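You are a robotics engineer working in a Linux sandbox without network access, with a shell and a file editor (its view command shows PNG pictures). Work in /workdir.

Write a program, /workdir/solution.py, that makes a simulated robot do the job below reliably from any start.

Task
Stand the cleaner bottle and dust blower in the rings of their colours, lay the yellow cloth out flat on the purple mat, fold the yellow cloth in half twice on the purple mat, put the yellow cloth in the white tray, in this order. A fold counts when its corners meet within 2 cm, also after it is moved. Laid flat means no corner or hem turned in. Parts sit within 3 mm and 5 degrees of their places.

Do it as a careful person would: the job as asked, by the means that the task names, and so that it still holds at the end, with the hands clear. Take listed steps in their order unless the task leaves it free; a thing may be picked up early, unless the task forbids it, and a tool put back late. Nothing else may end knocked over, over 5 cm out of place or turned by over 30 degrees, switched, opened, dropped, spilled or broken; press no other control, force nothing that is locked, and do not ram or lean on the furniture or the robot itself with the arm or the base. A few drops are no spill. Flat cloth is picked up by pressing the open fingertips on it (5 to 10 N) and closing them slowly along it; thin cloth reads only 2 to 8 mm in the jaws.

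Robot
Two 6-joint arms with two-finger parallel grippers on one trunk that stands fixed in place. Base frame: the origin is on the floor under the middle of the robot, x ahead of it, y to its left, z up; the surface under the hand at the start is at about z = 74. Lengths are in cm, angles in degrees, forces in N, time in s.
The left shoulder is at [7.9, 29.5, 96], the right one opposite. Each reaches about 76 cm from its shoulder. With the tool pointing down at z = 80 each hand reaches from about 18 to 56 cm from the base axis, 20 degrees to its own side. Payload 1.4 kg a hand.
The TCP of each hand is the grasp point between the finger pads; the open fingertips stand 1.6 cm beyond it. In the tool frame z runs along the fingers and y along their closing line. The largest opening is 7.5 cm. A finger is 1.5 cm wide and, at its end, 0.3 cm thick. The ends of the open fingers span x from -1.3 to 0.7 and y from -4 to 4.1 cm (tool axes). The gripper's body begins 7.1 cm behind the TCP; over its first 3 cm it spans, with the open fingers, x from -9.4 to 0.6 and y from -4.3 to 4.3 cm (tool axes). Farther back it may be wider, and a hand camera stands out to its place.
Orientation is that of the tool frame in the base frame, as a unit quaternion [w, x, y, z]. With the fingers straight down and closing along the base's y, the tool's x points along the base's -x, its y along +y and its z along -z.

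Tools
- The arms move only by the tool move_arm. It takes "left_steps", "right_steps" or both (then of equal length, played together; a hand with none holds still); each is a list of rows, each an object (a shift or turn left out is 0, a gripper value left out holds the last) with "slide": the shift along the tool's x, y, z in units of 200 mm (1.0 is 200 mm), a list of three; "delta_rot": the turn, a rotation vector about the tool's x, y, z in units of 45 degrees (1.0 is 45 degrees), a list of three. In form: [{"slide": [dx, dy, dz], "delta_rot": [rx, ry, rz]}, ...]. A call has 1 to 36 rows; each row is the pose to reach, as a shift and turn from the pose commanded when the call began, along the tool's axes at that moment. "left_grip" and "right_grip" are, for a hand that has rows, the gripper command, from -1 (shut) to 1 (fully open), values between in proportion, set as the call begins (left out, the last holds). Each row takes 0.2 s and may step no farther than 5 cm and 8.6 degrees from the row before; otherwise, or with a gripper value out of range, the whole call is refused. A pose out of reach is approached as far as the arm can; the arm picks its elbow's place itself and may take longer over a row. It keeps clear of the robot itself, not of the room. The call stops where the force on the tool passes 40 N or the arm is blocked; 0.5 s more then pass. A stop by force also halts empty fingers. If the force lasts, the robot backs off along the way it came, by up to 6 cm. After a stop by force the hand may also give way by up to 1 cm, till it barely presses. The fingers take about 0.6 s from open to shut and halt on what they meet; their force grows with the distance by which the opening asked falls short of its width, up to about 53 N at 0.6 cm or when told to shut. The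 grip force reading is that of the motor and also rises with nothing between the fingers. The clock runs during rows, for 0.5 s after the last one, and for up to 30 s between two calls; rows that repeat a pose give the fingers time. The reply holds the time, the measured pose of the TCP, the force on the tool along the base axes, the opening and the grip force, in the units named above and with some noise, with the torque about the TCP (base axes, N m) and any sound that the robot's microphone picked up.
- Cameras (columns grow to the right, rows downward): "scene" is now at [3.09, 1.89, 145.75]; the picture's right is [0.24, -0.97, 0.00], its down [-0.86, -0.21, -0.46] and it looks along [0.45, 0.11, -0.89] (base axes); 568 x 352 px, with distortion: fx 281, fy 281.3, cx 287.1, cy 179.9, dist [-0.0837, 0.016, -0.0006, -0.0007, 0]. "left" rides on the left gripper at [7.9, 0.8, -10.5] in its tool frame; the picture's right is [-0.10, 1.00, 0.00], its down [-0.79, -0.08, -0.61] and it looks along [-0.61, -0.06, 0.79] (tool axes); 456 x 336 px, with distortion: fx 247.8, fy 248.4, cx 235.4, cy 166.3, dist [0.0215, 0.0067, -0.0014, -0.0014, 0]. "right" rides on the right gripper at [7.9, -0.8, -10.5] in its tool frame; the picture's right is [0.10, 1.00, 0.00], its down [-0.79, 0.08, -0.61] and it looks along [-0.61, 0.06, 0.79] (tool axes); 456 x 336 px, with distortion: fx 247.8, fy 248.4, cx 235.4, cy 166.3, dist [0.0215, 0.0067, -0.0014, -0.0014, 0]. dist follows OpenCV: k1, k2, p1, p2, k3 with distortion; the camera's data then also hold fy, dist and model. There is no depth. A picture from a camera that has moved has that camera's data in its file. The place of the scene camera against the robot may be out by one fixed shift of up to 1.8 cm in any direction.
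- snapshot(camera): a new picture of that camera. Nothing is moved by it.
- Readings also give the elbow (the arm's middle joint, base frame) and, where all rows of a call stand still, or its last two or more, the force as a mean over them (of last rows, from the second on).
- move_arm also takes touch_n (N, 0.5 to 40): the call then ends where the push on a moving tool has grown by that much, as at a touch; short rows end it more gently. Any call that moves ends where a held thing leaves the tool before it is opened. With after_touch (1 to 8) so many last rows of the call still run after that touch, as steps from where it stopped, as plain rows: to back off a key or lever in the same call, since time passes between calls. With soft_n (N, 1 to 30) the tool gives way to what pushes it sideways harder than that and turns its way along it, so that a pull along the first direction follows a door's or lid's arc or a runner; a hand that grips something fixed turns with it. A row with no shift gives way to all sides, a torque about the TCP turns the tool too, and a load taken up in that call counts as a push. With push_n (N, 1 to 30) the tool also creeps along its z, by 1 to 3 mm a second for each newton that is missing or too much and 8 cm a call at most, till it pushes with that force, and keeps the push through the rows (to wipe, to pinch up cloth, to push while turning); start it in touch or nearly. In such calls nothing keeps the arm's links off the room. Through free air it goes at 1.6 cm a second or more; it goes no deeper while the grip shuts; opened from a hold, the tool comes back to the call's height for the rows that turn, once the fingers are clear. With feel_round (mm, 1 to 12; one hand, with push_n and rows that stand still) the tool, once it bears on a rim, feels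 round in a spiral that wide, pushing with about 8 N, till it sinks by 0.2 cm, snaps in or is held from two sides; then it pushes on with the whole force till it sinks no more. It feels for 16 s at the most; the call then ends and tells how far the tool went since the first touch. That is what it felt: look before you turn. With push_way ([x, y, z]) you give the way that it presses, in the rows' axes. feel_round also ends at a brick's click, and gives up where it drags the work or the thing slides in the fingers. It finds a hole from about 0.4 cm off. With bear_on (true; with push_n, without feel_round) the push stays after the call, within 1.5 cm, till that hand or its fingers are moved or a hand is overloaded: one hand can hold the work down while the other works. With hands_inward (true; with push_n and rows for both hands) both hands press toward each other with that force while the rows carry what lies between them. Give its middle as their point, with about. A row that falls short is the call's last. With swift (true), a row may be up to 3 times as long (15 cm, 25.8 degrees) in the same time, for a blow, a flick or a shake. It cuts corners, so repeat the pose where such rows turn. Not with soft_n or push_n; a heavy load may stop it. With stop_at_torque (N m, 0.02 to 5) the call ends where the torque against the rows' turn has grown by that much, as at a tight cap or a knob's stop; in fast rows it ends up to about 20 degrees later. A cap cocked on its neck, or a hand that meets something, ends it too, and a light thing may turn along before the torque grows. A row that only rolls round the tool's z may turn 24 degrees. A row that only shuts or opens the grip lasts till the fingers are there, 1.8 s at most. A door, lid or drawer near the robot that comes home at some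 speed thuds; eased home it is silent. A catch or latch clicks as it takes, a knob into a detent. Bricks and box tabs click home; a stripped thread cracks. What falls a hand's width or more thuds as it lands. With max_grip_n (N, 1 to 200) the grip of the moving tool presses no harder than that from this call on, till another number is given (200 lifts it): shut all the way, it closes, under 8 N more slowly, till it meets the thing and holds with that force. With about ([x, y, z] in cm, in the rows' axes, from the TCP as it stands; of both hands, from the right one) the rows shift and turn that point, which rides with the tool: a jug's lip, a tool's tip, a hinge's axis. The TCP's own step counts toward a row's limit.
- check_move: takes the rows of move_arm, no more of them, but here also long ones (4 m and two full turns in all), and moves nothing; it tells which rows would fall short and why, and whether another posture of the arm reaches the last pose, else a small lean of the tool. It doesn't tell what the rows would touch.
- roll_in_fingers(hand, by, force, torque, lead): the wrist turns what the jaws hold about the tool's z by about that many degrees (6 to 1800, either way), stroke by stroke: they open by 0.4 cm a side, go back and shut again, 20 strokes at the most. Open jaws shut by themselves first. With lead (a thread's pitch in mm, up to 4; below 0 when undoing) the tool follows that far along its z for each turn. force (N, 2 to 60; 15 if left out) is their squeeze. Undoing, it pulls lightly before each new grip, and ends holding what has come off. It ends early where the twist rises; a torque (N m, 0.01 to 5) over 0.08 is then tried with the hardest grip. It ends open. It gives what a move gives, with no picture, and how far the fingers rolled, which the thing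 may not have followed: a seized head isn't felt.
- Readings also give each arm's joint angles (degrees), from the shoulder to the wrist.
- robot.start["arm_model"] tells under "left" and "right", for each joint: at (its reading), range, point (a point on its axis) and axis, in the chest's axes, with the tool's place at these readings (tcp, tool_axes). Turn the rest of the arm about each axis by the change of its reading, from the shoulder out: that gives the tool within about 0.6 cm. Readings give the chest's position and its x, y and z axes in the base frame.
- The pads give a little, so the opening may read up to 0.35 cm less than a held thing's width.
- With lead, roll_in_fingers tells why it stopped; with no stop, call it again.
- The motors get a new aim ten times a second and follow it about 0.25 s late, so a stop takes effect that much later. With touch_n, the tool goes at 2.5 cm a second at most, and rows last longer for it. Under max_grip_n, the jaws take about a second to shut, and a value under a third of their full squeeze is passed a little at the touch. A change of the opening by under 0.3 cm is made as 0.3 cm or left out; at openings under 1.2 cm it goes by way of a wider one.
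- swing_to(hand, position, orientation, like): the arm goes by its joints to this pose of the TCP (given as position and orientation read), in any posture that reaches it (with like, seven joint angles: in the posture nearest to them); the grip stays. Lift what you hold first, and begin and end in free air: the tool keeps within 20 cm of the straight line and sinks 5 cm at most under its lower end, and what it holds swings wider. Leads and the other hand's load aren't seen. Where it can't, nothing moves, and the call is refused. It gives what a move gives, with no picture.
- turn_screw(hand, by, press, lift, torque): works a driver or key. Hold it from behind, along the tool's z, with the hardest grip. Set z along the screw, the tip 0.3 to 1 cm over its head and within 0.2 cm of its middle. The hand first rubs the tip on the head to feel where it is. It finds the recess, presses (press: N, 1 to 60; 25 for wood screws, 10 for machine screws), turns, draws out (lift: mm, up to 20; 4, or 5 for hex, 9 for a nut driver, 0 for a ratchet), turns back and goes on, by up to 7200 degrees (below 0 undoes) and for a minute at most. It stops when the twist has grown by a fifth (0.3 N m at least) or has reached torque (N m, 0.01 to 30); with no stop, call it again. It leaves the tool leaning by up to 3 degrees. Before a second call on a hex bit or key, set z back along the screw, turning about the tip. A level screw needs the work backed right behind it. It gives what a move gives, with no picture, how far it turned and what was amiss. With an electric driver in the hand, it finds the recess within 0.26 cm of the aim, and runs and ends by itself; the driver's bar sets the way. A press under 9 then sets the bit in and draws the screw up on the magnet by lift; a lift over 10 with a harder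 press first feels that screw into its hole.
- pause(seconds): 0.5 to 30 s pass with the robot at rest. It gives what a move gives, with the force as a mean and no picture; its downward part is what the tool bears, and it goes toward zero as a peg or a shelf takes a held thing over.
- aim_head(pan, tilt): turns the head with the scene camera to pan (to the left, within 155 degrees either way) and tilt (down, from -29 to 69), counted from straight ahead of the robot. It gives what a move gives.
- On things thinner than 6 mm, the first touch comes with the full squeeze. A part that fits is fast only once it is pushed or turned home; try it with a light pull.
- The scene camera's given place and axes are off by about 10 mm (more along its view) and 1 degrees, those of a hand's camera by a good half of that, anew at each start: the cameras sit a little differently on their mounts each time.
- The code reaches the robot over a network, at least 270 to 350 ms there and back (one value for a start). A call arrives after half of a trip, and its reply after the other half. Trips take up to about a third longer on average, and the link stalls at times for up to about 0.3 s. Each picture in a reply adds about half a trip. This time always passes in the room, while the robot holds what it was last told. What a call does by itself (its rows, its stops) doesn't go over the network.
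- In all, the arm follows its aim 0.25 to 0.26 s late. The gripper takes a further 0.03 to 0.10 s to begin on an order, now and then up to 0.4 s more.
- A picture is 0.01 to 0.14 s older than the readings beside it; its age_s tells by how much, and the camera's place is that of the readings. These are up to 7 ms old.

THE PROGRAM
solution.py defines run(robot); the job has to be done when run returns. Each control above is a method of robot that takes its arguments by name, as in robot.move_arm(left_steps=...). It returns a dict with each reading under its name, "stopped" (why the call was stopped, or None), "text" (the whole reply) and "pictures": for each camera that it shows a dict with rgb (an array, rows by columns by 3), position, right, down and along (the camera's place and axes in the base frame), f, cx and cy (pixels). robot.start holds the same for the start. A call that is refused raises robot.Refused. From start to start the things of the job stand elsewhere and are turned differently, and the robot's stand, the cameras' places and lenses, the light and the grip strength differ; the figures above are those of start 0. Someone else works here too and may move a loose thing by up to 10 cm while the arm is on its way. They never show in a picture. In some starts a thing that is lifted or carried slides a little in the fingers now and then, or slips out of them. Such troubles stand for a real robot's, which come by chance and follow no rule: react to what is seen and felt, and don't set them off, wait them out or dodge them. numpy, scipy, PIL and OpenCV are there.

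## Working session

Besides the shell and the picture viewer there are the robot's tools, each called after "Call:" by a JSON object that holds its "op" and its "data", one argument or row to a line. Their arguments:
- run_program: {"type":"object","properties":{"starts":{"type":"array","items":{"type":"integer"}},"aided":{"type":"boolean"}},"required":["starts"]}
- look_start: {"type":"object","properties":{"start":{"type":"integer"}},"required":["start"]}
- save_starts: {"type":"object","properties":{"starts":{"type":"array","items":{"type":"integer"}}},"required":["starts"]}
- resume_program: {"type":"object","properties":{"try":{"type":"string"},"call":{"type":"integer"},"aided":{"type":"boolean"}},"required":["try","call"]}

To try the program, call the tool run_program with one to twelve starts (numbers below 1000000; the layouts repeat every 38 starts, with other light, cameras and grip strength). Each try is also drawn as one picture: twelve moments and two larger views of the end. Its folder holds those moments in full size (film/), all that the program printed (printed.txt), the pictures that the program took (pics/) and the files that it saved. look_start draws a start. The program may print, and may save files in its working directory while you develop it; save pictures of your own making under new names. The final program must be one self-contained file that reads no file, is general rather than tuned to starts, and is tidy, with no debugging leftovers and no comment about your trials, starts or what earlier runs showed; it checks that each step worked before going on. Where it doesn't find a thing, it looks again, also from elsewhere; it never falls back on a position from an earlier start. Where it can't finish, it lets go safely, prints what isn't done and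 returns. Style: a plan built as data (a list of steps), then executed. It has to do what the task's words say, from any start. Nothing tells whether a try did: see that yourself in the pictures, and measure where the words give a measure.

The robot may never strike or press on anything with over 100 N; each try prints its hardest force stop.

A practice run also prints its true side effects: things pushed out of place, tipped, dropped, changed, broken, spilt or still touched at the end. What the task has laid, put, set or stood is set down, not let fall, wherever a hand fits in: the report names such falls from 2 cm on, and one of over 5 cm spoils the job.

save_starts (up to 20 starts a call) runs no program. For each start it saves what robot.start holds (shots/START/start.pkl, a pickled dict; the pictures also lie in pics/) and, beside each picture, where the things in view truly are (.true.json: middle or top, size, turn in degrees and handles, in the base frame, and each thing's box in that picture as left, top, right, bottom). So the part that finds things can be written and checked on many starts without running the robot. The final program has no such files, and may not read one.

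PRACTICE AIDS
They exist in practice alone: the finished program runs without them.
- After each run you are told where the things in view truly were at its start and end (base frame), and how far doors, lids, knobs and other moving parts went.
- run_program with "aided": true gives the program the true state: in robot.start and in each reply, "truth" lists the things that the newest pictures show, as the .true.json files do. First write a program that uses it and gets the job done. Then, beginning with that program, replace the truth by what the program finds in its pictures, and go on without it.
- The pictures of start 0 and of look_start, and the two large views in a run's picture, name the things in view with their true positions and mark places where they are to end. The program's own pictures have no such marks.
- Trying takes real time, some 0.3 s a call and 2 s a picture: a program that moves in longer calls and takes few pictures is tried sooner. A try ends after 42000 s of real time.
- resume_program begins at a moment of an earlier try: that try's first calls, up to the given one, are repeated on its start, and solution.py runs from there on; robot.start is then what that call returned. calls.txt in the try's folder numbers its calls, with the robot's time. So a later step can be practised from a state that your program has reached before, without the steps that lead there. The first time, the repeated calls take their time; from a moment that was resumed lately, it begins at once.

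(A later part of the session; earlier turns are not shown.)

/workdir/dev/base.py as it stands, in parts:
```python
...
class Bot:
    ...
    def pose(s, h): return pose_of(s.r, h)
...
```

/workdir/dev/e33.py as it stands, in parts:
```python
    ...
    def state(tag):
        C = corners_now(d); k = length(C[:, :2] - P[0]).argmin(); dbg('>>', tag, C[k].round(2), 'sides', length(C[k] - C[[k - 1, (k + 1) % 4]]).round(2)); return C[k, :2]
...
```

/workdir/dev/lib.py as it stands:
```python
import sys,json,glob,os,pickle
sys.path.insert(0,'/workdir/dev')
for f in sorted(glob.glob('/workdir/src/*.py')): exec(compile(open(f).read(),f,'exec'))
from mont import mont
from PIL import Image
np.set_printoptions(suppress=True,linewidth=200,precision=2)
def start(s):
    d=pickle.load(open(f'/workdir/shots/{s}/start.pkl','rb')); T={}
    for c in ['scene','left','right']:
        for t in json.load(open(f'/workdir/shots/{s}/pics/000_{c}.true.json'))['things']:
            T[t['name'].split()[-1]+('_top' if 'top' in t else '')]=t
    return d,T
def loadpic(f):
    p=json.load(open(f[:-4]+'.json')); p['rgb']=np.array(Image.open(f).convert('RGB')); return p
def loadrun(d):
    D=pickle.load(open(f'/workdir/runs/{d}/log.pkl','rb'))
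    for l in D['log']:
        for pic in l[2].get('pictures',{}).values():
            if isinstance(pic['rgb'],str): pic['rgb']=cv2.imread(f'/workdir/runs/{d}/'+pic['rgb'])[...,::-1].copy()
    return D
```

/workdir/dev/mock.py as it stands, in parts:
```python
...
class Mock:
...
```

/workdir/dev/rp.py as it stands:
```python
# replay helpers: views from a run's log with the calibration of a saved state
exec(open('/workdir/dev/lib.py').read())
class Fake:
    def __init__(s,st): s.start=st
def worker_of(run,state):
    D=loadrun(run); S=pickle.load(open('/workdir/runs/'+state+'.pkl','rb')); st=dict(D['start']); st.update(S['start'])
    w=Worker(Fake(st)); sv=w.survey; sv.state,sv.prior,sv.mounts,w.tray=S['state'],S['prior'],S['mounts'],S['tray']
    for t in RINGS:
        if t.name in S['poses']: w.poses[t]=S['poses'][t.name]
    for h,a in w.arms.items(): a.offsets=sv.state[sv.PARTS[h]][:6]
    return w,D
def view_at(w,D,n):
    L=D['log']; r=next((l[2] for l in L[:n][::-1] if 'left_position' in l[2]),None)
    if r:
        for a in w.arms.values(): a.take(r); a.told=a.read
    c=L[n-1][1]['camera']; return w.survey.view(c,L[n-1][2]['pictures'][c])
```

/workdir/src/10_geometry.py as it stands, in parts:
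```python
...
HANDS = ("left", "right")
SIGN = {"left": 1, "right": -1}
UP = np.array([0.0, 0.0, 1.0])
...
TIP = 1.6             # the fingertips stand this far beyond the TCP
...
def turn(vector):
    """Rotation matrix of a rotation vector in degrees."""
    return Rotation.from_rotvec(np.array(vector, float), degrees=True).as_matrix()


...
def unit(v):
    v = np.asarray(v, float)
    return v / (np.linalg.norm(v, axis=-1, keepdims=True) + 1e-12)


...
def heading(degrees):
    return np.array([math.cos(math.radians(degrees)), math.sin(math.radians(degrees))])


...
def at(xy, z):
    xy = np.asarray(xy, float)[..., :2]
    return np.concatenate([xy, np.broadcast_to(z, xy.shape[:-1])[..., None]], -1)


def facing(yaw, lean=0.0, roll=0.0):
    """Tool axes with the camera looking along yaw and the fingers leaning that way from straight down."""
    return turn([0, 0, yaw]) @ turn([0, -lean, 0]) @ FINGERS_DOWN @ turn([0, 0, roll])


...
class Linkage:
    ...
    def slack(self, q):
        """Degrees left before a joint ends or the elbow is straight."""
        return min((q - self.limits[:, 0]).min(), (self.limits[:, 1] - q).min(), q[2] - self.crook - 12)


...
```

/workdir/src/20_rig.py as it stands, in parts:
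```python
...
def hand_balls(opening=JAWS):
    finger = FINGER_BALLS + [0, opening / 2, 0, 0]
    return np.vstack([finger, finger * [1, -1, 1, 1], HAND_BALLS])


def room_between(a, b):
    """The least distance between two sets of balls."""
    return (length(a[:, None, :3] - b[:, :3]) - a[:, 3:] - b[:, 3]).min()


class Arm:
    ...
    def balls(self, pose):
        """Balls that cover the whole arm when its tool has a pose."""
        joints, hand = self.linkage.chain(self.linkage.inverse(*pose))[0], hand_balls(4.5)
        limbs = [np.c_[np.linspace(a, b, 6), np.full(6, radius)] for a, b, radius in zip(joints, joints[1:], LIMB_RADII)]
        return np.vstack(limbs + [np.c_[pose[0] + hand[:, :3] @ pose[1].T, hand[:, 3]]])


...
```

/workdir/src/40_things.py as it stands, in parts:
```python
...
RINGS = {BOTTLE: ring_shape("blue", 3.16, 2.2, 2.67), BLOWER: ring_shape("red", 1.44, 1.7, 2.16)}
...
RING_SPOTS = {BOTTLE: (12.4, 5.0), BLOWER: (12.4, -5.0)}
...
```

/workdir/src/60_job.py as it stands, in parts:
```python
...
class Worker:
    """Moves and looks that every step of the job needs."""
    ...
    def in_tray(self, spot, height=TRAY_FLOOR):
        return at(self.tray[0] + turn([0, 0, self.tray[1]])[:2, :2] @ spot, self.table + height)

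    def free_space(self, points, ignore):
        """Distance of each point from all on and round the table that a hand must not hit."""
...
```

```bash
cd /workdir && python dev/tv.py x.85 c6 w17 mark 144_start0:317,318,334,337,344 144_start0:369 144_start9:334,335,351,354,361,386 144_start13:359,360,376,379,386,411 144_start35:336,337,353,356,363 && for s in 17 30; do echo "=== s$s"; awk '/-- fold_twice/{p=1} p' runs/144_start$s/dbg.txt | grep -E ">> |notch|apart" | grep -v "pinched right\|>> drawn" | cut -c1-150; done; for f in dev/e[2-9][0-9].py; do head -1 $f | grep '^#' | sed "s|^|$f |" | cut -c1-170; done
```

```text
=== s17
[247] >> strip L [0.15 0.13] R [0.41 0.75] lens T 34.8 B 35.4 z [0.2 0.1 0.3 0.1]
[263]    notch 2.31 sides [0.66 0.18]
[269] >> tented L [0.16 0.27] R [0.67 0.6 ] lens T 31.2 B 31.5 z [0.2 0.1 0.3 0.1]
[282] >> pinched left L [0.09 0.21] R [0.64 0.79] lens T 28.1 B 28.7 z [0.2 0.1 0.3 0.1]
[285]    apart told 15.16 is 15.67 left [48.11 11.43  0.29] gap 0.29 right [37.85 -0.42  1.11] gap 0.39
[286]    apart told 16.76 is 16.37 left [63.5  -0.35 21.28] gap 0.26 right [ 54.07 -13.73  21.6 ] gap 0.39
[287] >> carried max 3.53 (-0.0 0.0 7.6) (-0.1 -1.0 7.0) (0.9 -1.5 6.7) (3.1 -1.2 8.5)
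[288]    apart told 16.76 is 16.66 left [45.87 12.54  1.13] gap 0.26 right [36.03 -0.91  1.67] gap 0.39
[289] >> carried max 1.30 (-0.0 0.0 0.1) (0.6 -0.4 0.1) (1.3 -0.3 0.1) (0.5 -0.3 0.4)
[294] >> PACKET max 1.30 (-0.0 0.0 0.1) (0.6 -0.4 0.1) (1.3 -0.3 0.1) (0.5 -0.3 0.4)
[295] >> PACKET max 1.30 (-0.0 0.0 0.1) (0.6 -0.4 0.1) (1.3 -0.3 0.1) (0.5 -0.3 0.4)
[304] >> scooped max 1.30 (-0.0 0.0 0.1) (0.6 -0.4 0.1) (1.2 -0.4 0.1) (0.6 -0.4 0.4)
[319] >> TRAY max 2.12 (-0.0 0.0 0.5) (0.3 -0.3 0.6) (-0.4 -0.1 0.8) (-1.8 -0.2 0.9)
=== s30
[275] >> strip L [ 0.23 -0.59] R [ 0.55 -0.2 ] lens T 35.3 B 35.7 z [0.3 0.1 0.7 0.1]
[291]    notch 0.62 sides [0.61 0.47]
[300]    notch 1.05 sides [1.16 1.21]
[309]    notch -0.15 sides [-0.33 -0.73]
[318]    notch 1.17 sides [0.53 0.4 ]
[324] >> tented L [ 0.3  -0.53] R [ 0.41 -0.18] lens T 33.7 B 34.0 z [0.3 0.1 0.7 0.1]
[337] >> pinched left L [-0.03 -1.56] R [0.37 0.17] lens T 31.0 B 32.7 z [0.4 0.1 0.7 0.1]
[340]    apart told 14.79 is 14.43 left [47.07  7.5   0.15] gap 0.24 right [38.22 -3.91  1.54] gap 0.36
[341]    apart told 16.39 is 14.76 left [63.08 -8.27 21.11] gap 0.24 right [ 55.28 -20.81  21.96] gap 0.36
[342] >> carried max 3.35 (-0.0 0.0 7.1) (1.8 -1.1 5.5) (1.9 -1.7 5.5) (2.0 -2.5 6.2)
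[343]    apart told 16.39 is 15.16 left [45.52  4.53  1.34] gap 0.24 right [36.98 -8.    2.17] gap 0.34
[344] >> carried max 2.68 (-0.0 0.0 0.1) (1.7 -0.8 0.1) (2.7 -0.4 0.1) (1.9 -0.4 1.0)
[349] >> PACKET max 2.68 (-0.0 0.0 0.1) (1.8 -0.9 0.1) (2.7 -0.4 0.1) (1.9 -0.4 1.0)
[350] >> PACKET max 2.68 (-0.0 0.0 0.1) (1.8 -0.9 0.1) (2.7 -0.4 0.1) (1.9 -0.4 1.0)
[359] >> scooped max 2.68 (-0.0 0.0 0.1) (1.8 -1.0 0.1) (2.6 -0.5 0.1) (1.9 -0.4 1.0)
[374] >> TRAY max 1.73 (-0.0 0.0 0.5) (1.4 -0.6 0.6) (1.7 -0.1 0.8) (1.0 -0.2 1.5)
```

View /workdir/view/a.png

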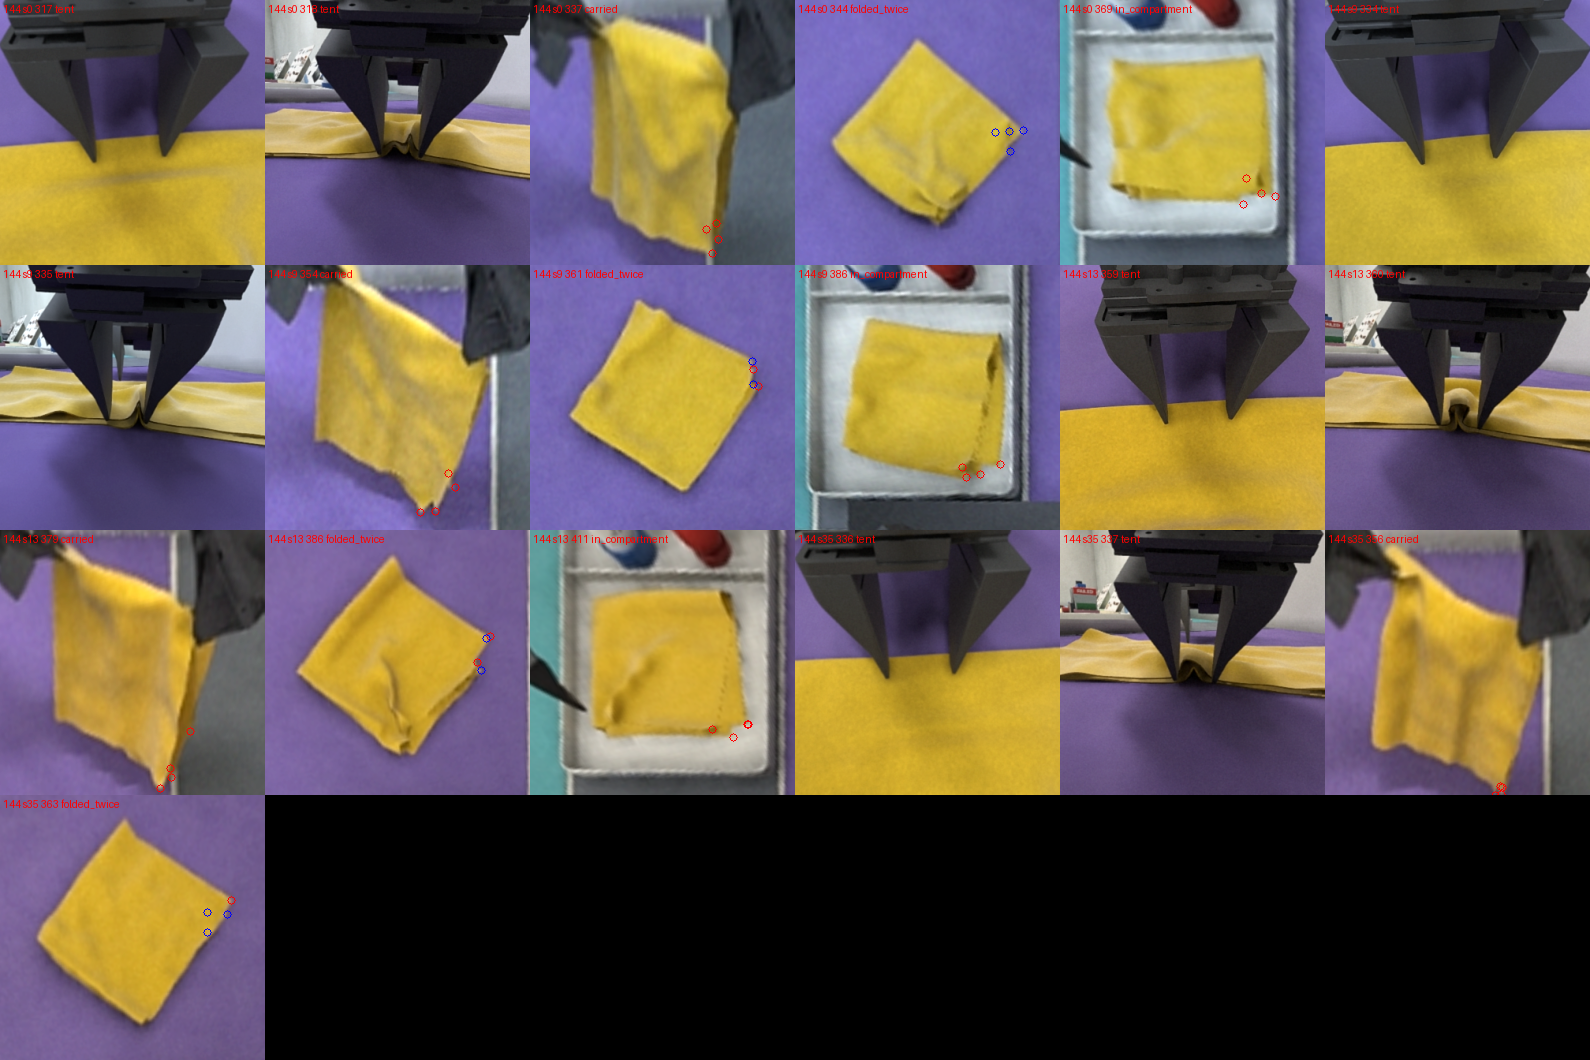

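```bash
cd /workdir && for s in 17 30 9; do grep -E ">> (scooped|drawn|TRAY)|scooped gap" runs/144_start$s/dbg.txt | cut -c1-120; echo; done; sed -n '/^def facing/,/^class View/p' src/10_geometry.py; sed -n 1,60p dev/mock.py
```

```text
[303]    scooped gap 1.04 tips in 3.0 h 0.6
[304] >> scooped max 1.30 (-0.0 0.0 0.1) (0.6 -0.4 0.1) (1.2 -0.4 0.1) (0.6 -0.4 0.4)
[306] >> drawn max 1.93 (-0.0 0.0 0.1) (0.1 -0.6 0.2) (-0.3 0.0 0.4) (-1.2 0.8 0.5)
[308] >> drawn max 1.92 (-0.0 0.0 0.1) (0.3 -0.6 0.2) (-0.3 -0.2 0.4) (-1.4 0.2 0.6)
[310] >> drawn max 1.89 (-0.0 0.0 0.1) (0.4 -0.4 0.2) (-0.3 -0.2 0.4) (-1.4 -0.0 0.6)
[312] >> drawn max 2.52 (-0.0 0.0 0.4) (0.2 -0.3 0.5) (0.3 -0.1 1.8) (-0.3 -0.1 2.9)
[314] >> drawn max 2.02 (-0.0 0.0 0.5) (0.2 -0.3 0.6) (-0.4 -0.0 0.8) (-1.8 -0.2 0.9)
[319] >> TRAY max 2.12 (-0.0 0.0 0.5) (0.3 -0.3 0.6) (-0.4 -0.1 0.8) (-1.8 -0.2 0.9)

[358]    scooped gap 0.32 tips in 3.2 h 0.9
[359] >> scooped max 2.68 (-0.0 0.0 0.1) (1.8 -1.0 0.1) (2.6 -0.5 0.1) (1.9 -0.4 1.0)
[361] >> drawn max 1.87 (-0.0 0.0 0.1) (0.5 -1.5 0.3) (1.2 -1.4 0.4) (0.6 -0.9 1.1)
[363] >> drawn max 1.81 (-0.0 0.0 0.1) (1.1 -1.2 0.3) (1.6 -0.8 0.4) (0.9 -0.7 1.1)
[365] >> drawn max 1.87 (-0.0 0.0 0.1) (1.4 -0.9 0.3) (1.8 -0.4 0.4) (1.1 -0.4 1.0)
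[367] >> drawn max 2.75 (-0.0 0.0 0.5) (0.3 -0.5 2.5) (0.5 -0.1 3.2) (0.1 -0.2 2.9)
[369] >> drawn max 1.63 (-0.0 0.0 0.5) (1.4 -0.6 0.6) (1.6 -0.1 0.8) (1.0 -0.2 1.5)
[374] >> TRAY max 1.73 (-0.0 0.0 0.5) (1.4 -0.6 0.6) (1.7 -0.1 0.8) (1.0 -0.2 1.5)

[370]    scooped gap 0.2 tips in 3.3 h 0.8
[371] >> scooped max 4.00 (-0.0 0.0 0.1) (2.4 -1.6 0.1) (-0.6 0.8 1.2) (0.2 -0.6 2.2)
[373] >> drawn max 4.27 (-0.0 0.0 0.1) (0.5 -3.0 0.1) (-0.0 1.1 1.2) (-1.1 0.2 2.1)
[375] >> drawn max 4.33 (-0.0 0.0 0.1) (1.8 -2.6 0.1) (-0.5 0.9 1.2) (-1.1 -0.3 2.1)
[377] >> drawn max 4.29 (-0.0 0.0 0.1) (2.4 -1.9 0.1) (-0.8 0.7 1.3) (-1.0 -0.6 2.1)
[379] >> drawn max 5.45 (-0.0 0.0 1.4) (1.8 -1.4 0.1) (-0.3 0.6 4.0) (-0.8 -0.5 4.8)
[381] >> drawn max 4.53 (-0.0 0.0 0.5) (2.5 -1.2 0.5) (-1.1 0.7 1.7) (-1.5 -0.5 2.5)
[386] >> TRAY max 4.47 (-0.0 0.0 0.5) (2.5 -1.3 0.5) (-1.2 0.7 1.8) (-1.4 -0.4 2.5)

def facing(yaw, lean=0.0, roll=0.0):
    """Tool axes with the camera looking along yaw and the fingers leaning that way from straight down."""
    return turn([0, 0, yaw]) @ turn([0, -lean, 0]) @ FINGERS_DOWN @ turn([0, 0, roll])


def other(hand):
    return HANDS[hand == "left"]


class Linkage:
    """Closed-form kinematics of one arm, with its lengths taken from the arm model."""

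    JOINTS = [0, 1, 3, 4, 5, 6]

    def __init__(self, model, chest):
        points = np.array(model["point"], float)[self.JOINTS] + chest
        axes = unit(np.array(model["axis"], float)[self.JOINTS])
        self.limits = np.array(model["range"], float)[self.JOINTS]
        self.base = points[0, :2]
        self.sign = np.sign(axes[0, 2])
        self.shoulder = np.array([length(points[1, :2] - self.base), points[1, 2]])
        self.upper = length(points[2] - points[1])
        self.fore = length(points[3] - points[2])
        reading = np.array(model["at"], float)[self.JOINTS]
        out = at(heading(self.sign * reading[0]), 0)
        forearm = points[3] - points[2]
        self.crook = reading[1] + reading[2] - math.degrees(math.atan2(forearm @ out, forearm[2]))
        wrist = points[4] + axes[4] * ((points[3] - points[4]) @ axes[4])
        self.link = length(wrist - points[3])
        self.wrist = np.array(model["tool_axes"], float) @ (wrist - chest - model["tcp"])

    def chain(self, q):
        """Shoulder, elbow and both wrist joints, then the TCP and the tool axes."""
        yaw = self.sign * q[0]
        out = at(heading(yaw), 0)
        joints = [at(self.base, self.shoulder[1]) + out * self.shoulder[0]]
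        pitch = q[1] + q[2] + q[3]
        for size, angle in ((self.upper, q[1]), (self.fore, q[1] + q[2] - self.crook), (self.link, pitch)):
            joints.append(joints[-1] + size * (out * math.sin(math.radians(angle)) + UP * math.cos(math.radians(angle))))
        first, second, third = turn([[0, 0, yaw], [0, pitch - 180, 0], [self.sign * (90 - q[4]), 0, 0]])
        axes = first @ second @ third @ FINGERS_DOWN @ turn([0, 0, self.sign * q[5]])
        return np.array(joints), joints[-1] - axes @ self.wrist, axes

    def forward(self, q):
        return self.chain(q)[1:]

    def inverse(self, position, axes):
        """Joint angles for a tool pose; a negative elbow angle says that it is too far away."""
        wrist = position + axes @ self.wrist
        yaw = bearing(wrist[:2] - self.base)
        out = at(heading(yaw), 0)
        along = axes[:, 2]
        pitch = math.atan2(along @ out, along[2]) % (2 * math.pi)
        swing = math.degrees(math.asin(np.clip(along[:2] @ left_of(out), -1, 1)))
        r = length(wrist[:2] - self.base) - self.shoulder[0] - self.link * math.sin(pitch)
        z = wrist[2] - self.shoulder[1] - self.link * math.cos(pitch)
        cosine = (r * r + z * z - self.upper ** 2 - self.fore ** 2) / (2 * self.upper * self.fore)
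        bend = math.acos(min(max(cosine, -1), 1))
        shoulder = math.degrees(math.atan2(r, z) - math.atan2(self.fore * math.sin(bend), self.upper + self.fore * math.cos(bend)))
        elbow = math.degrees(bend) + self.crook - 200 * max(cosine - 1, 0)
        back = out * math.cos(pitch) - UP * math.sin(pitch)
        roll = math.degrees(math.atan2(-(back @ axes[:, 1]), back @ axes[:, 0]))
        return np.array([self.sign * yaw, shoulder, elbow, math.degrees(pitch) - shoulder - elbow,
                         90 - self.sign * swing, self.sign * roll])

    def slack(self, q):
        """Degrees left before a joint ends or the elbow is straight."""
        return min((q - self.limits[:, 0]).min(), (self.limits[:, 1] - q).min(), q[2] - self.crook - 12)


class View:
# kinematic stand-in for the robot with a painted cloth: finds crashes and tight spots in the cloth steps
exec(open('/workdir/dev/lib.py').read())
class Mock:
    class Refused(Exception): pass
    def __init__(s,n):
        s.start,s.T=start(n); s.pose={h:Arm(h,s.start).read for h in HANDS}; s.gap={h:7.5 for h in HANDS}; s.t=0; s.poly=None
        s.mount={}
        for h in HANDS:
            v=View(s.start['pictures'][h]); s.mount[h]=((v.position-s.pose[h][0])@s.pose[h][1], s.pose[h][1].T@v.axes)
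    def reply(s):
        r={'stopped':None,'t':s.t}
        for h in HANDS:
            x,y,z,w=Rotation.from_matrix(s.pose[h][1]).as_quat(); r.update({h+'_position':s.pose[h][0],h+'_orientation':[w,x,y,z],h+'_finger_gap':s.gap[h],h+'_ft_force':[0,0,0]})
        return r
    def move_arm(s,**k):
        w=s.w; rows={}
        for h in HANDS:
            if h+'_steps' in k:
                p,a=w.arms[h].told; rows[h]=[(p+a@np.array(r.get('slide',[0,0,0]))*20,a@turn(np.array(r.get('delta_rot',[0,0,0]))*45)) for r in k[h+'_steps']]
                if h+'_grip' in k: s.gap[h]=max(.25,(k[h+'_grip']+1)*3.75)
        n=len(next(iter(rows.values()))); s.t+=n*.2+.9
        import sys; f=sys._getframe(1); names=[]
        while f: names.append(f.f_code.co_name); f=f.f_back
        name='<'.join(x for x in names if x not in('call','move','sweep','carry','<module>','travel','run_all'))
        worst={}
        for i in range(n):
            for h in rows: s.pose[h]=rows[h][i]
            room=room_between(*[w.arms[h].balls(s.pose[h]) for h in HANDS]); worst['room']=min(worst.get('room',(99,)),(room-4,i))
            for h in rows:
                b=hand_balls(s.gap[h]); pts=s.pose[h][0]+b[:,:3]@s.pose[h][1].T
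                worst[h+' free']=min(worst.get(h+' free',(99,)),((w.free_space(pts,None)-b[:,3]).min()-1,i))
                worst[h+' table']=min(worst.get(h+' table',(99,)),((pts[:,2]-74-b[:,3])[b[:,2]<-3].min(),i))
                worst[h+' slack']=min(worst.get(h+' slack',(99,)),(w.arms[h].slack(s.pose[h])/4-.5,i))
        bad={k:'%.1f@%d/%d'%(v[0],v[1],n) for k,v in worst.items() if v[0]<0}
        if bad: print('    ',name,bad)
        if 'push_n' in k:
            for h in rows: p,a=s.pose[h]; s.pose[h]=at(p,74-TIP*a[2,2]+abs(a[2,1])*(s.gap[h]/2+.3)),a
        return s.reply()
    def aim_head(s,**k): return s.reply()
    def snapshot(s,camera):
        pic=dict(s.start['pictures'][camera])
        if camera in HANDS:
            p,a=s.pose[camera]; pos,ax=p+a@s.mount[camera][0],a@s.mount[camera][1]
        else: pos=np.array(pic['position']); ax=turn([0,0,bearing(s.w.survey.from_mat([0,3]))])@turn([0,60,0])@np.array([[0,0,1],[-1,0,0],[0,-1,0.]])
        pic.update(position=pos,right=ax[:,0],down=ax[:,1],along=ax[:,2]); v=View(pic)
        im=np.zeros(pic['rgb'].shape,np.uint8); im[:]=(100,60,170)
        P=s.poly() if callable(s.poly) else s.poly
        P=np.vstack([np.linspace(a,b,30) for a,b in zip(P,np.roll(P,-1,0))]); P=at(P,74.2); P=P[(P-pos)@ax[:,2]>3]
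        cv2.fillPoly(im,[np.round(v.project(P)*8).astype(np.int32)],(200,160,20),cv2.LINE_AA,3); pic['rgb']=im
        return dict(s.reply(),pictures={camera:pic})
def run_all(n):
    r=Mock(n); w=r.w=Worker(r); T=r.T; yaw=-45 if n==14 else 0
    w.survey.state[33:36]=*T['mat_top']['top'][:2],yaw
    tr=T.get('tray') or T.get('tray_top'); w.tray=(np.array((tr.get('centre') or tr['top'])[:2]),yaw); w.locate_tray=lambda v:True
    for t in RINGS: w.poses[t]=w.in_tray(RING_SPOTS[t]),np.eye(3)
    print('start',n,'mat',w.survey.mat_middle,'tray',w.survey.to_mat(w.tray[0]))
    for h in HANDS: r.pose[h]=w.parked(h); w.arms[h].take(r.reply()); w.arms[h].told=w.arms[h].read
    d=Spreader(w); f=Folder(w); r.poly=np.array([[30,-10],[40,-10],[40,0],[30,0.]]); d.survey_bench()
    print('   reach',d.within_reach(),[round(float(length(d.spot(45,g*SIDE/2)-w.arms[h].linkage.base))) for h,g in SIGN.items()])
    box=lambda x0,x1,y0,y1: np.array([d.spot(*p) for p in ((x0,y0),(x1,y0),(x1,y1),(x0,y1))])
```

```bash
cd /workdir && sed -n 60,120p dev/mock.py; cat > dev/k9.py <<'EOF'
exec(open('/workdir/dev/mock.py').read().split('def run_all')[0])
r=Mock(12); w=r.w=Worker(r); T=r.T
w.survey.state[33:36]=*T['mat_top']['top'][:2],0
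tr=T.get('tray') or T.get('tray_top'); w.tray=(np.array((tr.get('centre') or tr['top'])[:2]),0)
for t in RINGS: w.poses[t]=w.in_tray(RING_SPOTS[t]),np.eye(3)
def own_margin(h,pose,gap=3):
    b=hand_balls(gap); pts=pose[0]+b[:,:3]@pose[1].T
    return np.array([(w.free_space(pts,None)-b[:,3]).min(),(pts[:,2]-74-b[:,3])[b[:,2]<-3].min(),w.arms[h].slack(pose)/4])
def pose_of(p,hh,axes): return at(p,74+hh)-TIP*axes[:,2],axes
if __name__=='__main__':
    for h in HANDS:
        k=w.arms[h].linkage; print(h,k.limits.tolist(),k.base,k.shoulder,k.upper,k.fore,k.link,k.wrist,k.crook,k.sign)
EOF
python dev/k9.py
```

```text
    box=lambda x0,x1,y0,y1: np.array([d.spot(*p) for p in ((x0,y0),(x1,y0),(x1,y1),(x0,y1))])
    def step(name,fn):
        try: t=r.t; fn(); print('  ',name,'ok %.0fs'%(r.t-t))
        except Setback as e: print('  ',name,'SETBACK',e); d.put_down(); f.put_down()
    def hook(obj,name,poly):
        old=getattr(obj,name)
        def g(*a,**k): x=old(*a,**k); r.poly=poly; return x
        setattr(obj,name,g)
    def rect(c,way,dp,wd): return np.array([c+x*dp/2*heading(yaw+way)+y*wd/2*heading(yaw+way+90) for x,y in ((-1,-1),(1,-1),(1,1),(-1,1))])
    if 'S' in MODE:
        r.poly=np.array([w.survey.from_mat(p) for p in ((-20,-42),(-3,-40),(0,-28),(-18,-26))])
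        hook(d,'trail',lambda:np.array([d.place_of('right')+x*unit(d.spot(38,14)-d.place_of('right') if n!=28 else heading(130))+y*left_of(heading(90 if n!=28 else 130)) for x,y in ((-3,0),(30,-10),(46,0),(30,10))]) if not hasattr(d,'_k') else d._k)
        old_trail=d.trail
        def trail():
            old_trail(); r.poly=r.poly()
        d.trail=trail
        shapes=[rect(d.spot(45,0),-10,33,35),np.array([d.spot(*p) for p in ((30,-12),(63,-17),(60,12),(45,14))])]; old_rough=d.lay_roughly
        def rough(): old_rough(); r.poly=shapes.pop() if len(shapes)>1 else shapes[0]
        d.lay_roughly=rough; hook(d,'lay',rect(d.spot(45,0),0,26,35))
        step('open_out',lambda:d.open_out(d.survey_bench(),0))
        for rot in (0,-25):
            for way in (-1,1):
                r.poly=rect(d.spot(45,0),rot,35,35)
                step('lay %d %d'%(rot,way),lambda:d.lay_by_hem(d.survey_bench(),[-way]*3) or print('   no hem'))
    if 'M' in MODE:
        r.poly=rect(d.spot(45,0),0,35,35)
        for name,places in (('stretch',(NEAR,FAR,LEFT,RIGHT)),('smooth',range(4))):
            for place in places: step('%s %s'%(name,place),lambda:getattr(d,name)(Quad(d.survey_bench(),0),place) or print('   not reached'))
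    if 'F' in MODE:
        r.poly=rect(d.spot(45,0),0,35.4,35.4); print('   flat',d.is_flat(d.survey_bench()))
        old=f.fold
        def fold(ahead,end,way,tilt):
            old(ahead,end,way,tilt); r.poly=rect(end-7.6*way,bearing(way)-yaw,17.7,35.4 if tilt==0 else 17.7)
        f.fold=fold; hm=f.hem_misses; answers=[0,-1,1]
        def misses(*a): hm(*a); return dict.fromkeys(HANDS,answers.pop())
        f.hem_misses=misses; eo=Sheet.edge_offset; Sheet.edge_offset=lambda s,p,i,r,*a: 1 if r==5 else eo(s,p,i,r,*a)
        step('fold1',f.fold_once); step('fold2',f.fold_twice)
        hook(f,'scoop',rect(w.in_tray(CLOTH_SPOT)[:2],0,17.7,17.7)); step('tray',f.draw_into_tray)
    if 'T' in MODE:
        r.poly=rect(w.in_tray(CLOTH_SPOT)[:2],0,17.7,17.7); step('fetch',lambda:d.open_out(d.survey_bench(),0))
    w.park()
MODE=sys.argv[1]
for n in sys.argv[2:]: run_all(int(n))
left [[-148.0, 173.0], [-88.0, 118.0], [2.0, 175.0], [-88.0, 88.0], [2.0, 178.0], [-118.0, 118.0]] [ 5.99 29.98] [ 2.   95.99] 26.40250366915986 25.221566168658132 7.404308937569176 [ -4.4    0.01 -16.63] 13.765334139048989 -1.0
right [[-148.0, 173.0], [-88.0, 118.0], [2.0, 175.0], [-88.0, 88.0], [2.0, 178.0], [-118.0, 118.0]] [  5.99 -30.02] [ 2.   95.99] 26.401539727826485 25.217951939045328 7.401886452478466 [ -4.4   -0.01 -16.63] 13.754642313714172 1.0
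```

View /workdir/runs/144_start17/film.png

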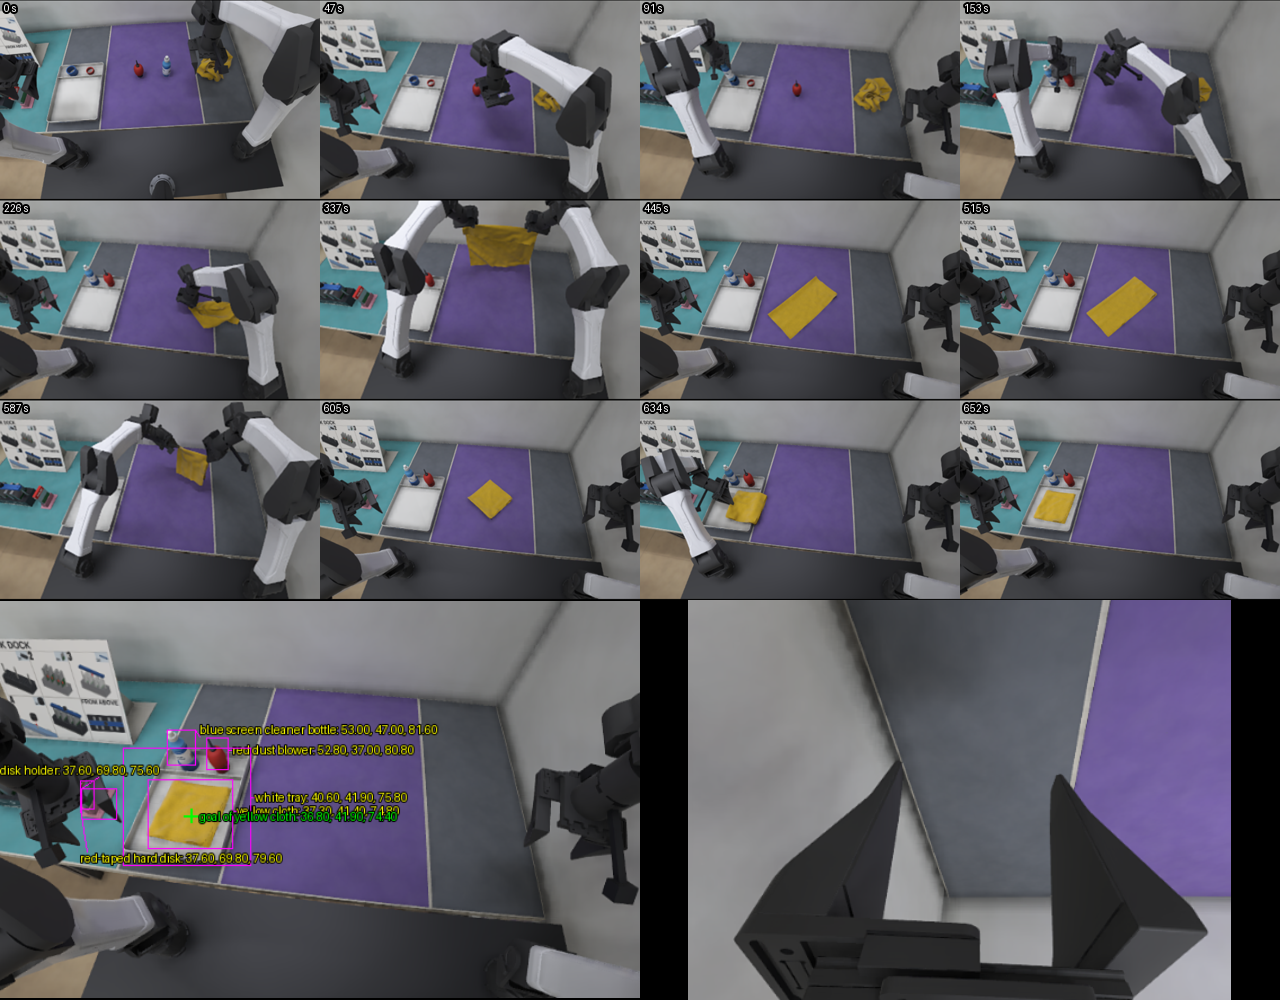

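```bash
cd /workdir && cat > dev/k10.py <<'EOF'
__name__='x'; exec(open('/workdir/dev/k9.py').read())
def axes_for(h,beta,phi,theta,side,dip=35):
    f=at(heading(beta),0); ac=-SIGN[h]*at(heading(beta+90),0); c,s=math.cos(math.radians(theta)),math.sin(math.radians(theta))
    ein=c*f-s*UP; n=s*f+c*UP; z=math.cos(math.radians(phi))*ein+math.sin(math.radians(phi))*ac
    y=n*side; A=np.c_[np.cross(y,z),y,z]
    more=dip-math.degrees(math.asin(-z[2]))
    if more>0: A=turn(unit(np.cross(UP,z))*more)@A
    return A
def corner(h,P,beta): return np.array(P)+SIGN[h]*7*heading(beta+90)
if len(sys.argv)>1:
  for beta in (-40,-20,0,20):
    for phi in (20,45,70):
        for h in HANDS:
            for side in (1,-1):
                # nearest start that works, and final theta by end distance
                xs=[x for x in range(22,42,1) if own_margin(h,pose_of(corner(h,(x,-17*math.sin(math.radians(beta))),beta),1,axes_for(h,beta,phi,0,side))).min()>1]
                out=[]
                for x in (50,53,56,59):
                    th=[t for t in range(40,181,5) if own_margin(h,pose_of(corner(h,(x,0),beta),2.5,axes_for(h,beta,phi,t,side))).min()>1]
                    out.append(max(th) if th else None)
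                print('beta',beta,'phi',phi,h,'side',side,'body in' if (-axes_for(h,beta,phi,90,side)[:2,0]@heading(beta+90))*SIGN[h]<0 else 'body out','start x>=',xs[0] if xs else None,'theta at 50,53,56,59',out)
EOF
python dev/k10.py 1
```

```text
beta -40 phi 20 left side 1 body in start x>= None theta at 50,53,56,59 [80, 75, 70, 60]
beta -40 phi 20 left side -1 body out start x>= None theta at 50,53,56,59 [70, 65, 55, 45]
beta -40 phi 20 right side 1 body out start x>= None theta at 50,53,56,59 [None, None, None, None]
beta -40 phi 20 right side -1 body in start x>= 41 theta at 50,53,56,59 [140, 130, 115, 100]
beta -40 phi 45 left side 1 body in start x>= None theta at 50,53,56,59 [None, None, None, None]
beta -40 phi 45 left side -1 body out start x>= None theta at 50,53,56,59 [None, None, None, None]
beta -40 phi 45 right side 1 body out start x>= None theta at 50,53,56,59 [None, None, None, None]
beta -40 phi 45 right side -1 body in start x>= None theta at 50,53,56,59 [180, 180, 180, 155]
beta -40 phi 70 left side 1 body in start x>= None theta at 50,53,56,59 [None, None, None, None]
beta -40 phi 70 left side -1 body out start x>= 22 theta at 50,53,56,59 [None, None, None, None]
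beta -40 phi 70 right side 1 body out start x>= 39 theta at 50,53,56,59 [None, None, None, None]
beta -40 phi 70 right side -1 body in start x>= None theta at 50,53,56,59 [180, 180, 180, 180]
beta -20 phi 20 left side 1 body in start x>= 36 theta at 50,53,56,59 [90, 85, 80, 70]
beta -20 phi 20 left side -1 body out start x>= 32 theta at 50,53,56,59 [90, 85, 75, 70]
beta -20 phi 20 right side 1 body out start x>= None theta at 50,53,56,59 [None, None, None, None]
beta -20 phi 20 right side -1 body in start x>= 41 theta at 50,53,56,59 [115, 105, 95, 90]
beta -20 phi 45 left side 1 body in start x>= None theta at 50,53,56,59 [90, 80, 75, 65]
beta -20 phi 45 left side -1 body out start x>= 31 theta at 50,53,56,59 [85, None, None, None]
beta -20 phi 45 right side 1 body out start x>= 38 theta at 50,53,56,59 [None, None, None, None]
beta -20 phi 45 right side -1 body in start x>= None theta at 50,53,56,59 [145, 130, 120, 110]
beta -20 phi 70 left side 1 body in start x>= None theta at 50,53,56,59 [75, 75, None, None]
beta -20 phi 70 left side -1 body out start x>= 27 theta at 50,53,56,59 [None, None, None, None]
beta -20 phi 70 right side 1 body out start x>= 37 theta at 50,53,56,59 [None, None, None, None]
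beta -20 phi 70 right side -1 body in start x>= 39 theta at 50,53,56,59 [180, 180, 180, 155]
beta 0 phi 20 left side 1 body in start x>= 39 theta at 50,53,56,59 [100, 95, 85, 80]
beta 0 phi 20 left side -1 body out start x>= 36 theta at 50,53,56,59 [110, 100, 95, 85]
beta 0 phi 20 right side 1 body out start x>= 36 theta at 50,53,56,59 [110, 100, 95, 85]
beta 0 phi 20 right side -1 body in start x>= 39 theta at 50,53,56,59 [100, 95, 85, 80]
beta 0 phi 45 left side 1 body in start x>= 37 theta at 50,53,56,59 [110, 105, 95, 90]
beta 0 phi 45 left side -1 body out start x>= 34 theta at 50,53,56,59 [95, 95, 95, 90]
beta 0 phi 45 right side 1 body out start x>= 34 theta at 50,53,56,59 [95, 95, 95, 90]
beta 0 phi 45 right side -1 body in start x>= 37 theta at 50,53,56,59 [110, 105, 95, 90]
beta 0 phi 70 left side 1 body in start x>= None theta at 50,53,56,59 [140, 120, 105, 75]
beta 0 phi 70 left side -1 body out start x>= 32 theta at 50,53,56,59 [None, None, None, None]
beta 0 phi 70 right side 1 body out start x>= 32 theta at 50,53,56,59 [None, None, None, None]
beta 0 phi 70 right side -1 body in start x>= None theta at 50,53,56,59 [140, 120, 105, 75]
beta 20 phi 20 left side 1 body in start x>= 41 theta at 50,53,56,59 [115, 105, 95, 90]
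beta 20 phi 20 left side -1 body out start x>= None theta at 50,53,56,59 [None, None, None, None]
beta 20 phi 20 right side 1 body out start x>= 32 theta at 50,53,56,59 [90, 85, 75, 70]
beta 20 phi 20 right side -1 body in start x>= 36 theta at 50,53,56,59 [90, 85, 80, 70]
beta 20 phi 45 left side 1 body in start x>= None theta at 50,53,56,59 [145, 130, 120, 110]
beta 20 phi 45 left side -1 body out start x>= 38 theta at 50,53,56,59 [None, None, None, None]
beta 20 phi 45 right side 1 body out start x>= 31 theta at 50,53,56,59 [85, None, None, None]
beta 20 phi 45 right side -1 body in start x>= None theta at 50,53,56,59 [90, 80, 75, 65]
beta 20 phi 70 left side 1 body in start x>= 39 theta at 50,53,56,59 [180, 180, 180, 155]
beta 20 phi 70 left side -1 body out start x>= 37 theta at 50,53,56,59 [None, None, None, None]
beta 20 phi 70 right side 1 body out start x>= 27 theta at 50,53,56,59 [None, None, None, None]
beta 20 phi 70 right side -1 body in start x>= None theta at 50,53,56,59 [75, 75, None, None]
```

```bash
cd /workdir && cat > dev/k11.py <<'EOF'
__name__='x'; exec(open('/workdir/dev/k9.py').read())
for way in (50,65):
 for mid in ((42,5),(46,5),(42,-3)):
  a=heading(way); C=np.array(mid)+8.85*a
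  print('way',way,'mid',mid)
  for name,L in [('out%d'%l,facing(way,-l)) for l in (20,30,40)]+[('in%d'%l,facing(way+180,l)) for l in (10,20,30,40)]:
    out=[]
    for hh,s in ((6,9),(6,11),(3,11),(0.5,16)):
        pl=pose_of(C-1.3*a-(hh>3)*a,hh,L); row=[]
        for lean in (34,45):
            pr=pose_of(C-s*a,3 if hh==3 else .7,facing(way,lean)); row.append('%.1f'%room_between(w.arms['left'].balls(pl),w.arms['right'].balls(pr)))
        out.append('h%g s%g slack %.0f room %s'%(hh,s,w.arms['left'].slack(pl),'/'.join(row)))
    print('  ',name,' | '.join(out))
EOF
python dev/k11.py
```

```text
way 50 mid (42, 5)
   out20 h6 s9 slack 16 room 2.7/5.3 | h6 s11 slack 16 room 4.3/6.7 | h3 s11 slack 19 room 2.5/4.3 | h0.5 s16 slack 23 room 6.7/8.7
   out30 h6 s9 slack 7 room 4.9/7.2 | h6 s11 slack 7 room 6.7/8.5 | h3 s11 slack 8 room 4.7/6.6 | h0.5 s16 slack 11 room 9.1/11.3
   out40 h6 s9 slack -10 room 5.8/7.3 | h6 s11 slack -10 room 7.3/9.2 | h3 s11 slack -19 room 6.9/9.0 | h0.5 s16 slack -21 room 11.6/13.7
   in10 h6 s9 slack 16 room -0.5/0.5 | h6 s11 slack 16 room 0.6/1.4 | h3 s11 slack 14 room -0.7/1.2 | h0.5 s16 slack 14 room 3.8/6.0
   in20 h6 s9 slack 11 room 0.9/2.1 | h6 s11 slack 11 room 2.1/3.3 | h3 s11 slack 10 room 0.4/2.6 | h0.5 s16 slack 10 room 5.4/7.6
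   in30 h6 s9 slack 5 room 2.3/3.7 | h6 s11 slack 5 room 3.7/5.2 | h3 s11 slack 4 room 2.3/4.5 | h0.5 s16 slack 4 room 7.3/9.5
   in40 h6 s9 slack -1 room 3.6/5.4 | h6 s11 slack -1 room 5.3/7.0 | h3 s11 slack -3 room 4.3/6.5 | h0.5 s16 slack -3 room 9.3/11.5
way 50 mid (46, 5)
   out20 h6 s9 slack -17 room 2.7/5.3 | h6 s11 slack -17 room 4.3/6.7 | h3 s11 slack -20 room 2.5/4.3 | h0.5 s16 slack -18 room 6.7/8.7
   out30 h6 s9 slack -45 room 4.9/7.2 | h6 s11 slack -45 room 6.7/8.5 | h3 s11 slack -51 room 4.7/6.6 | h0.5 s16 slack -50 room 9.1/11.3
   out40 h6 s9 slack -77 room 5.8/7.3 | h6 s11 slack -77 room 7.3/9.2 | h3 s11 slack -84 room 6.9/9.0 | h0.5 s16 slack -86 room 11.6/13.7
   in10 h6 s9 slack 13 room -0.5/0.5 | h6 s11 slack 13 room 0.6/1.4 | h3 s11 slack 12 room -0.7/1.2 | h0.5 s16 slack 12 room 3.8/6.0
   in20 h6 s9 slack 9 room 0.9/2.1 | h6 s11 slack 9 room 2.1/3.3 | h3 s11 slack 8 room 0.4/2.6 | h0.5 s16 slack 8 room 5.4/7.6
   in30 h6 s9 slack 1 room 2.3/3.7 | h6 s11 slack 1 room 3.7/5.2 | h3 s11 slack 2 room 2.3/4.5 | h0.5 s16 slack 2 room 7.3/9.5
   in40 h6 s9 slack -29 room 3.6/5.4 | h6 s11 slack -29 room 5.3/7.0 | h3 s11 slack -29 room 4.3/6.5 | h0.5 s16 slack -24 room 9.3/11.5
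way 50 mid (42, -3)
   out20 h6 s9 slack 11 room 2.7/5.3 | h6 s11 slack 11 room 4.3/6.7 | h3 s11 slack 14 room 2.5/4.3 | h0.5 s16 slack 16 room 6.7/8.7
   out30 h6 s9 slack -2 room 4.9/7.2 | h6 s11 slack -2 room 6.7/8.5 | h3 s11 slack -11 room 4.7/6.6 | h0.5 s16 slack -8 room 9.1/11.3
   out40 h6 s9 slack -30 room 5.8/7.3 | h6 s11 slack -30 room 7.3/9.2 | h3 s11 slack -37 room 6.9/9.0 | h0.5 s16 slack -39 room 11.6/13.7
   in10 h6 s9 slack 21 room -0.5/0.5 | h6 s11 slack 21 room 0.6/1.4 | h3 s11 slack 23 room -0.7/1.2 | h0.5 s16 slack 23 room 3.8/6.0
   in20 h6 s9 slack 17 room 0.9/2.1 | h6 s11 slack 17 room 2.1/3.3 | h3 s11 slack 19 room 0.4/2.6 | h0.5 s16 slack 19 room 5.4/7.6
   in30 h6 s9 slack 11 room 2.3/3.7 | h6 s11 slack 11 room 3.7/5.2 | h3 s11 slack 14 room 2.3/4.5 | h0.5 s16 slack 14 room 7.3/9.5
   in40 h6 s9 slack 2 room 3.6/5.4 | h6 s11 slack 2 room 5.3/7.0 | h3 s11 slack 5 room 4.3/6.5 | h0.5 s16 slack 8 room 9.3/11.5
way 65 mid (42, 5)
   out20 h6 s9 slack 32 room 2.7/5.3 | h6 s11 slack 32 room 4.3/6.7 | h3 s11 slack 35 room 2.5/4.3 | h0.5 s16 slack 39 room 6.7/8.7
   out30 h6 s9 slack 28 room 4.9/7.2 | h6 s11 slack 28 room 6.7/8.5 | h3 s11 slack 31 room 4.7/6.6 | h0.5 s16 slack 35 room 9.1/11.3
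   out40 h6 s9 slack 23 room 5.8/7.3 | h6 s11 slack 23 room 7.3/9.2 | h3 s11 slack 25 room 6.9/9.0 | h0.5 s16 slack 28 room 11.6/13.7
   in10 h6 s9 slack 31 room -0.5/0.5 | h6 s11 slack 31 room 0.6/1.4 | h3 s11 slack 29 room -0.7/1.2 | h0.5 s16 slack 29 room 3.8/6.0
   in20 h6 s9 slack 26 room 0.9/2.1 | h6 s11 slack 26 room 2.1/3.3 | h3 s11 slack 25 room 0.4/2.6 | h0.5 s16 slack 25 room 5.4/7.6
   in30 h6 s9 slack 21 room 2.3/3.7 | h6 s11 slack 21 room 3.7/5.2 | h3 s11 slack 20 room 2.3/4.5 | h0.5 s16 slack 20 room 7.3/9.5
   in40 h6 s9 slack 15 room 3.6/5.4 | h6 s11 slack 15 room 5.3/7.0 | h3 s11 slack 14 room 4.3/6.5 | h0.5 s16 slack 14 room 9.3/11.5
way 65 mid (46, 5)
   out20 h6 s9 slack 23 room 2.7/5.3 | h6 s11 slack 23 room 4.3/6.7 | h3 s11 slack 26 room 2.5/4.3 | h0.5 s16 slack 30 room 6.7/8.7
   out30 h6 s9 slack 18 room 4.9/7.2 | h6 s11 slack 18 room 6.7/8.5 | h3 s11 slack 21 room 4.7/6.6 | h0.5 s16 slack 24 room 9.1/11.3
   out40 h6 s9 slack 11 room 5.8/7.3 | h6 s11 slack 11 room 7.3/9.2 | h3 s11 slack 12 room 6.9/9.0 | h0.5 s16 slack 15 room 11.6/13.7
   in10 h6 s9 slack 27 room -0.5/0.5 | h6 s11 slack 27 room 0.6/1.4 | h3 s11 slack 27 room -0.7/1.2 | h0.5 s16 slack 27 room 3.8/6.0
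   in20 h6 s9 slack 24 room 0.9/2.1 | h6 s11 slack 24 room 2.1/3.3 | h3 s11 slack 23 room 0.4/2.6 | h0.5 s16 slack 23 room 5.4/7.6
   in30 h6 s9 slack 19 room 2.3/3.7 | h6 s11 slack 19 room 3.7/5.2 | h3 s11 slack 18 room 2.3/4.5 | h0.5 s16 slack 18 room 7.3/9.5
   in40 h6 s9 slack 14 room 3.6/5.4 | h6 s11 slack 14 room 5.3/7.0 | h3 s11 slack 12 room 4.3/6.5 | h0.5 s16 slack 12 room 9.3/11.5
way 65 mid (42, -3)
   out20 h6 s9 slack 31 room 2.7/5.3 | h6 s11 slack 31 room 4.3/6.7 | h3 s11 slack 32 room 2.5/4.3 | h0.5 s16 slack 32 room 6.7/8.7
   out30 h6 s9 slack 31 room 4.9/7.2 | h6 s11 slack 31 room 6.7/8.5 | h3 s11 slack 34 room 4.7/6.6 | h0.5 s16 slack 36 room 9.1/11.3
   out40 h6 s9 slack 29 room 5.8/7.3 | h6 s11 slack 29 room 7.3/9.2 | h3 s11 slack 31 room 6.9/9.0 | h0.5 s16 slack 34 room 11.6/13.7
   in10 h6 s9 slack 28 room -0.5/0.5 | h6 s11 slack 28 room 0.6/1.4 | h3 s11 slack 33 room -0.7/1.2 | h0.5 s16 slack 37 room 3.8/6.0
   in20 h6 s9 slack 30 room 0.9/2.1 | h6 s11 slack 30 room 2.1/3.3 | h3 s11 slack 35 room 0.4/2.6 | h0.5 s16 slack 35 room 5.4/7.6
   in30 h6 s9 slack 31 room 2.3/3.7 | h6 s11 slack 31 room 3.7/5.2 | h3 s11 slack 31 room 2.3/4.5 | h0.5 s16 slack 31 room 7.3/9.5
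   in40 h6 s9 slack 28 room 3.6/5.4 | h6 s11 slack 28 room 5.3/7.0 | h3 s11 slack 26 room 4.3/6.5 | h0.5 s16 slack 26 room 9.3/11.5
```

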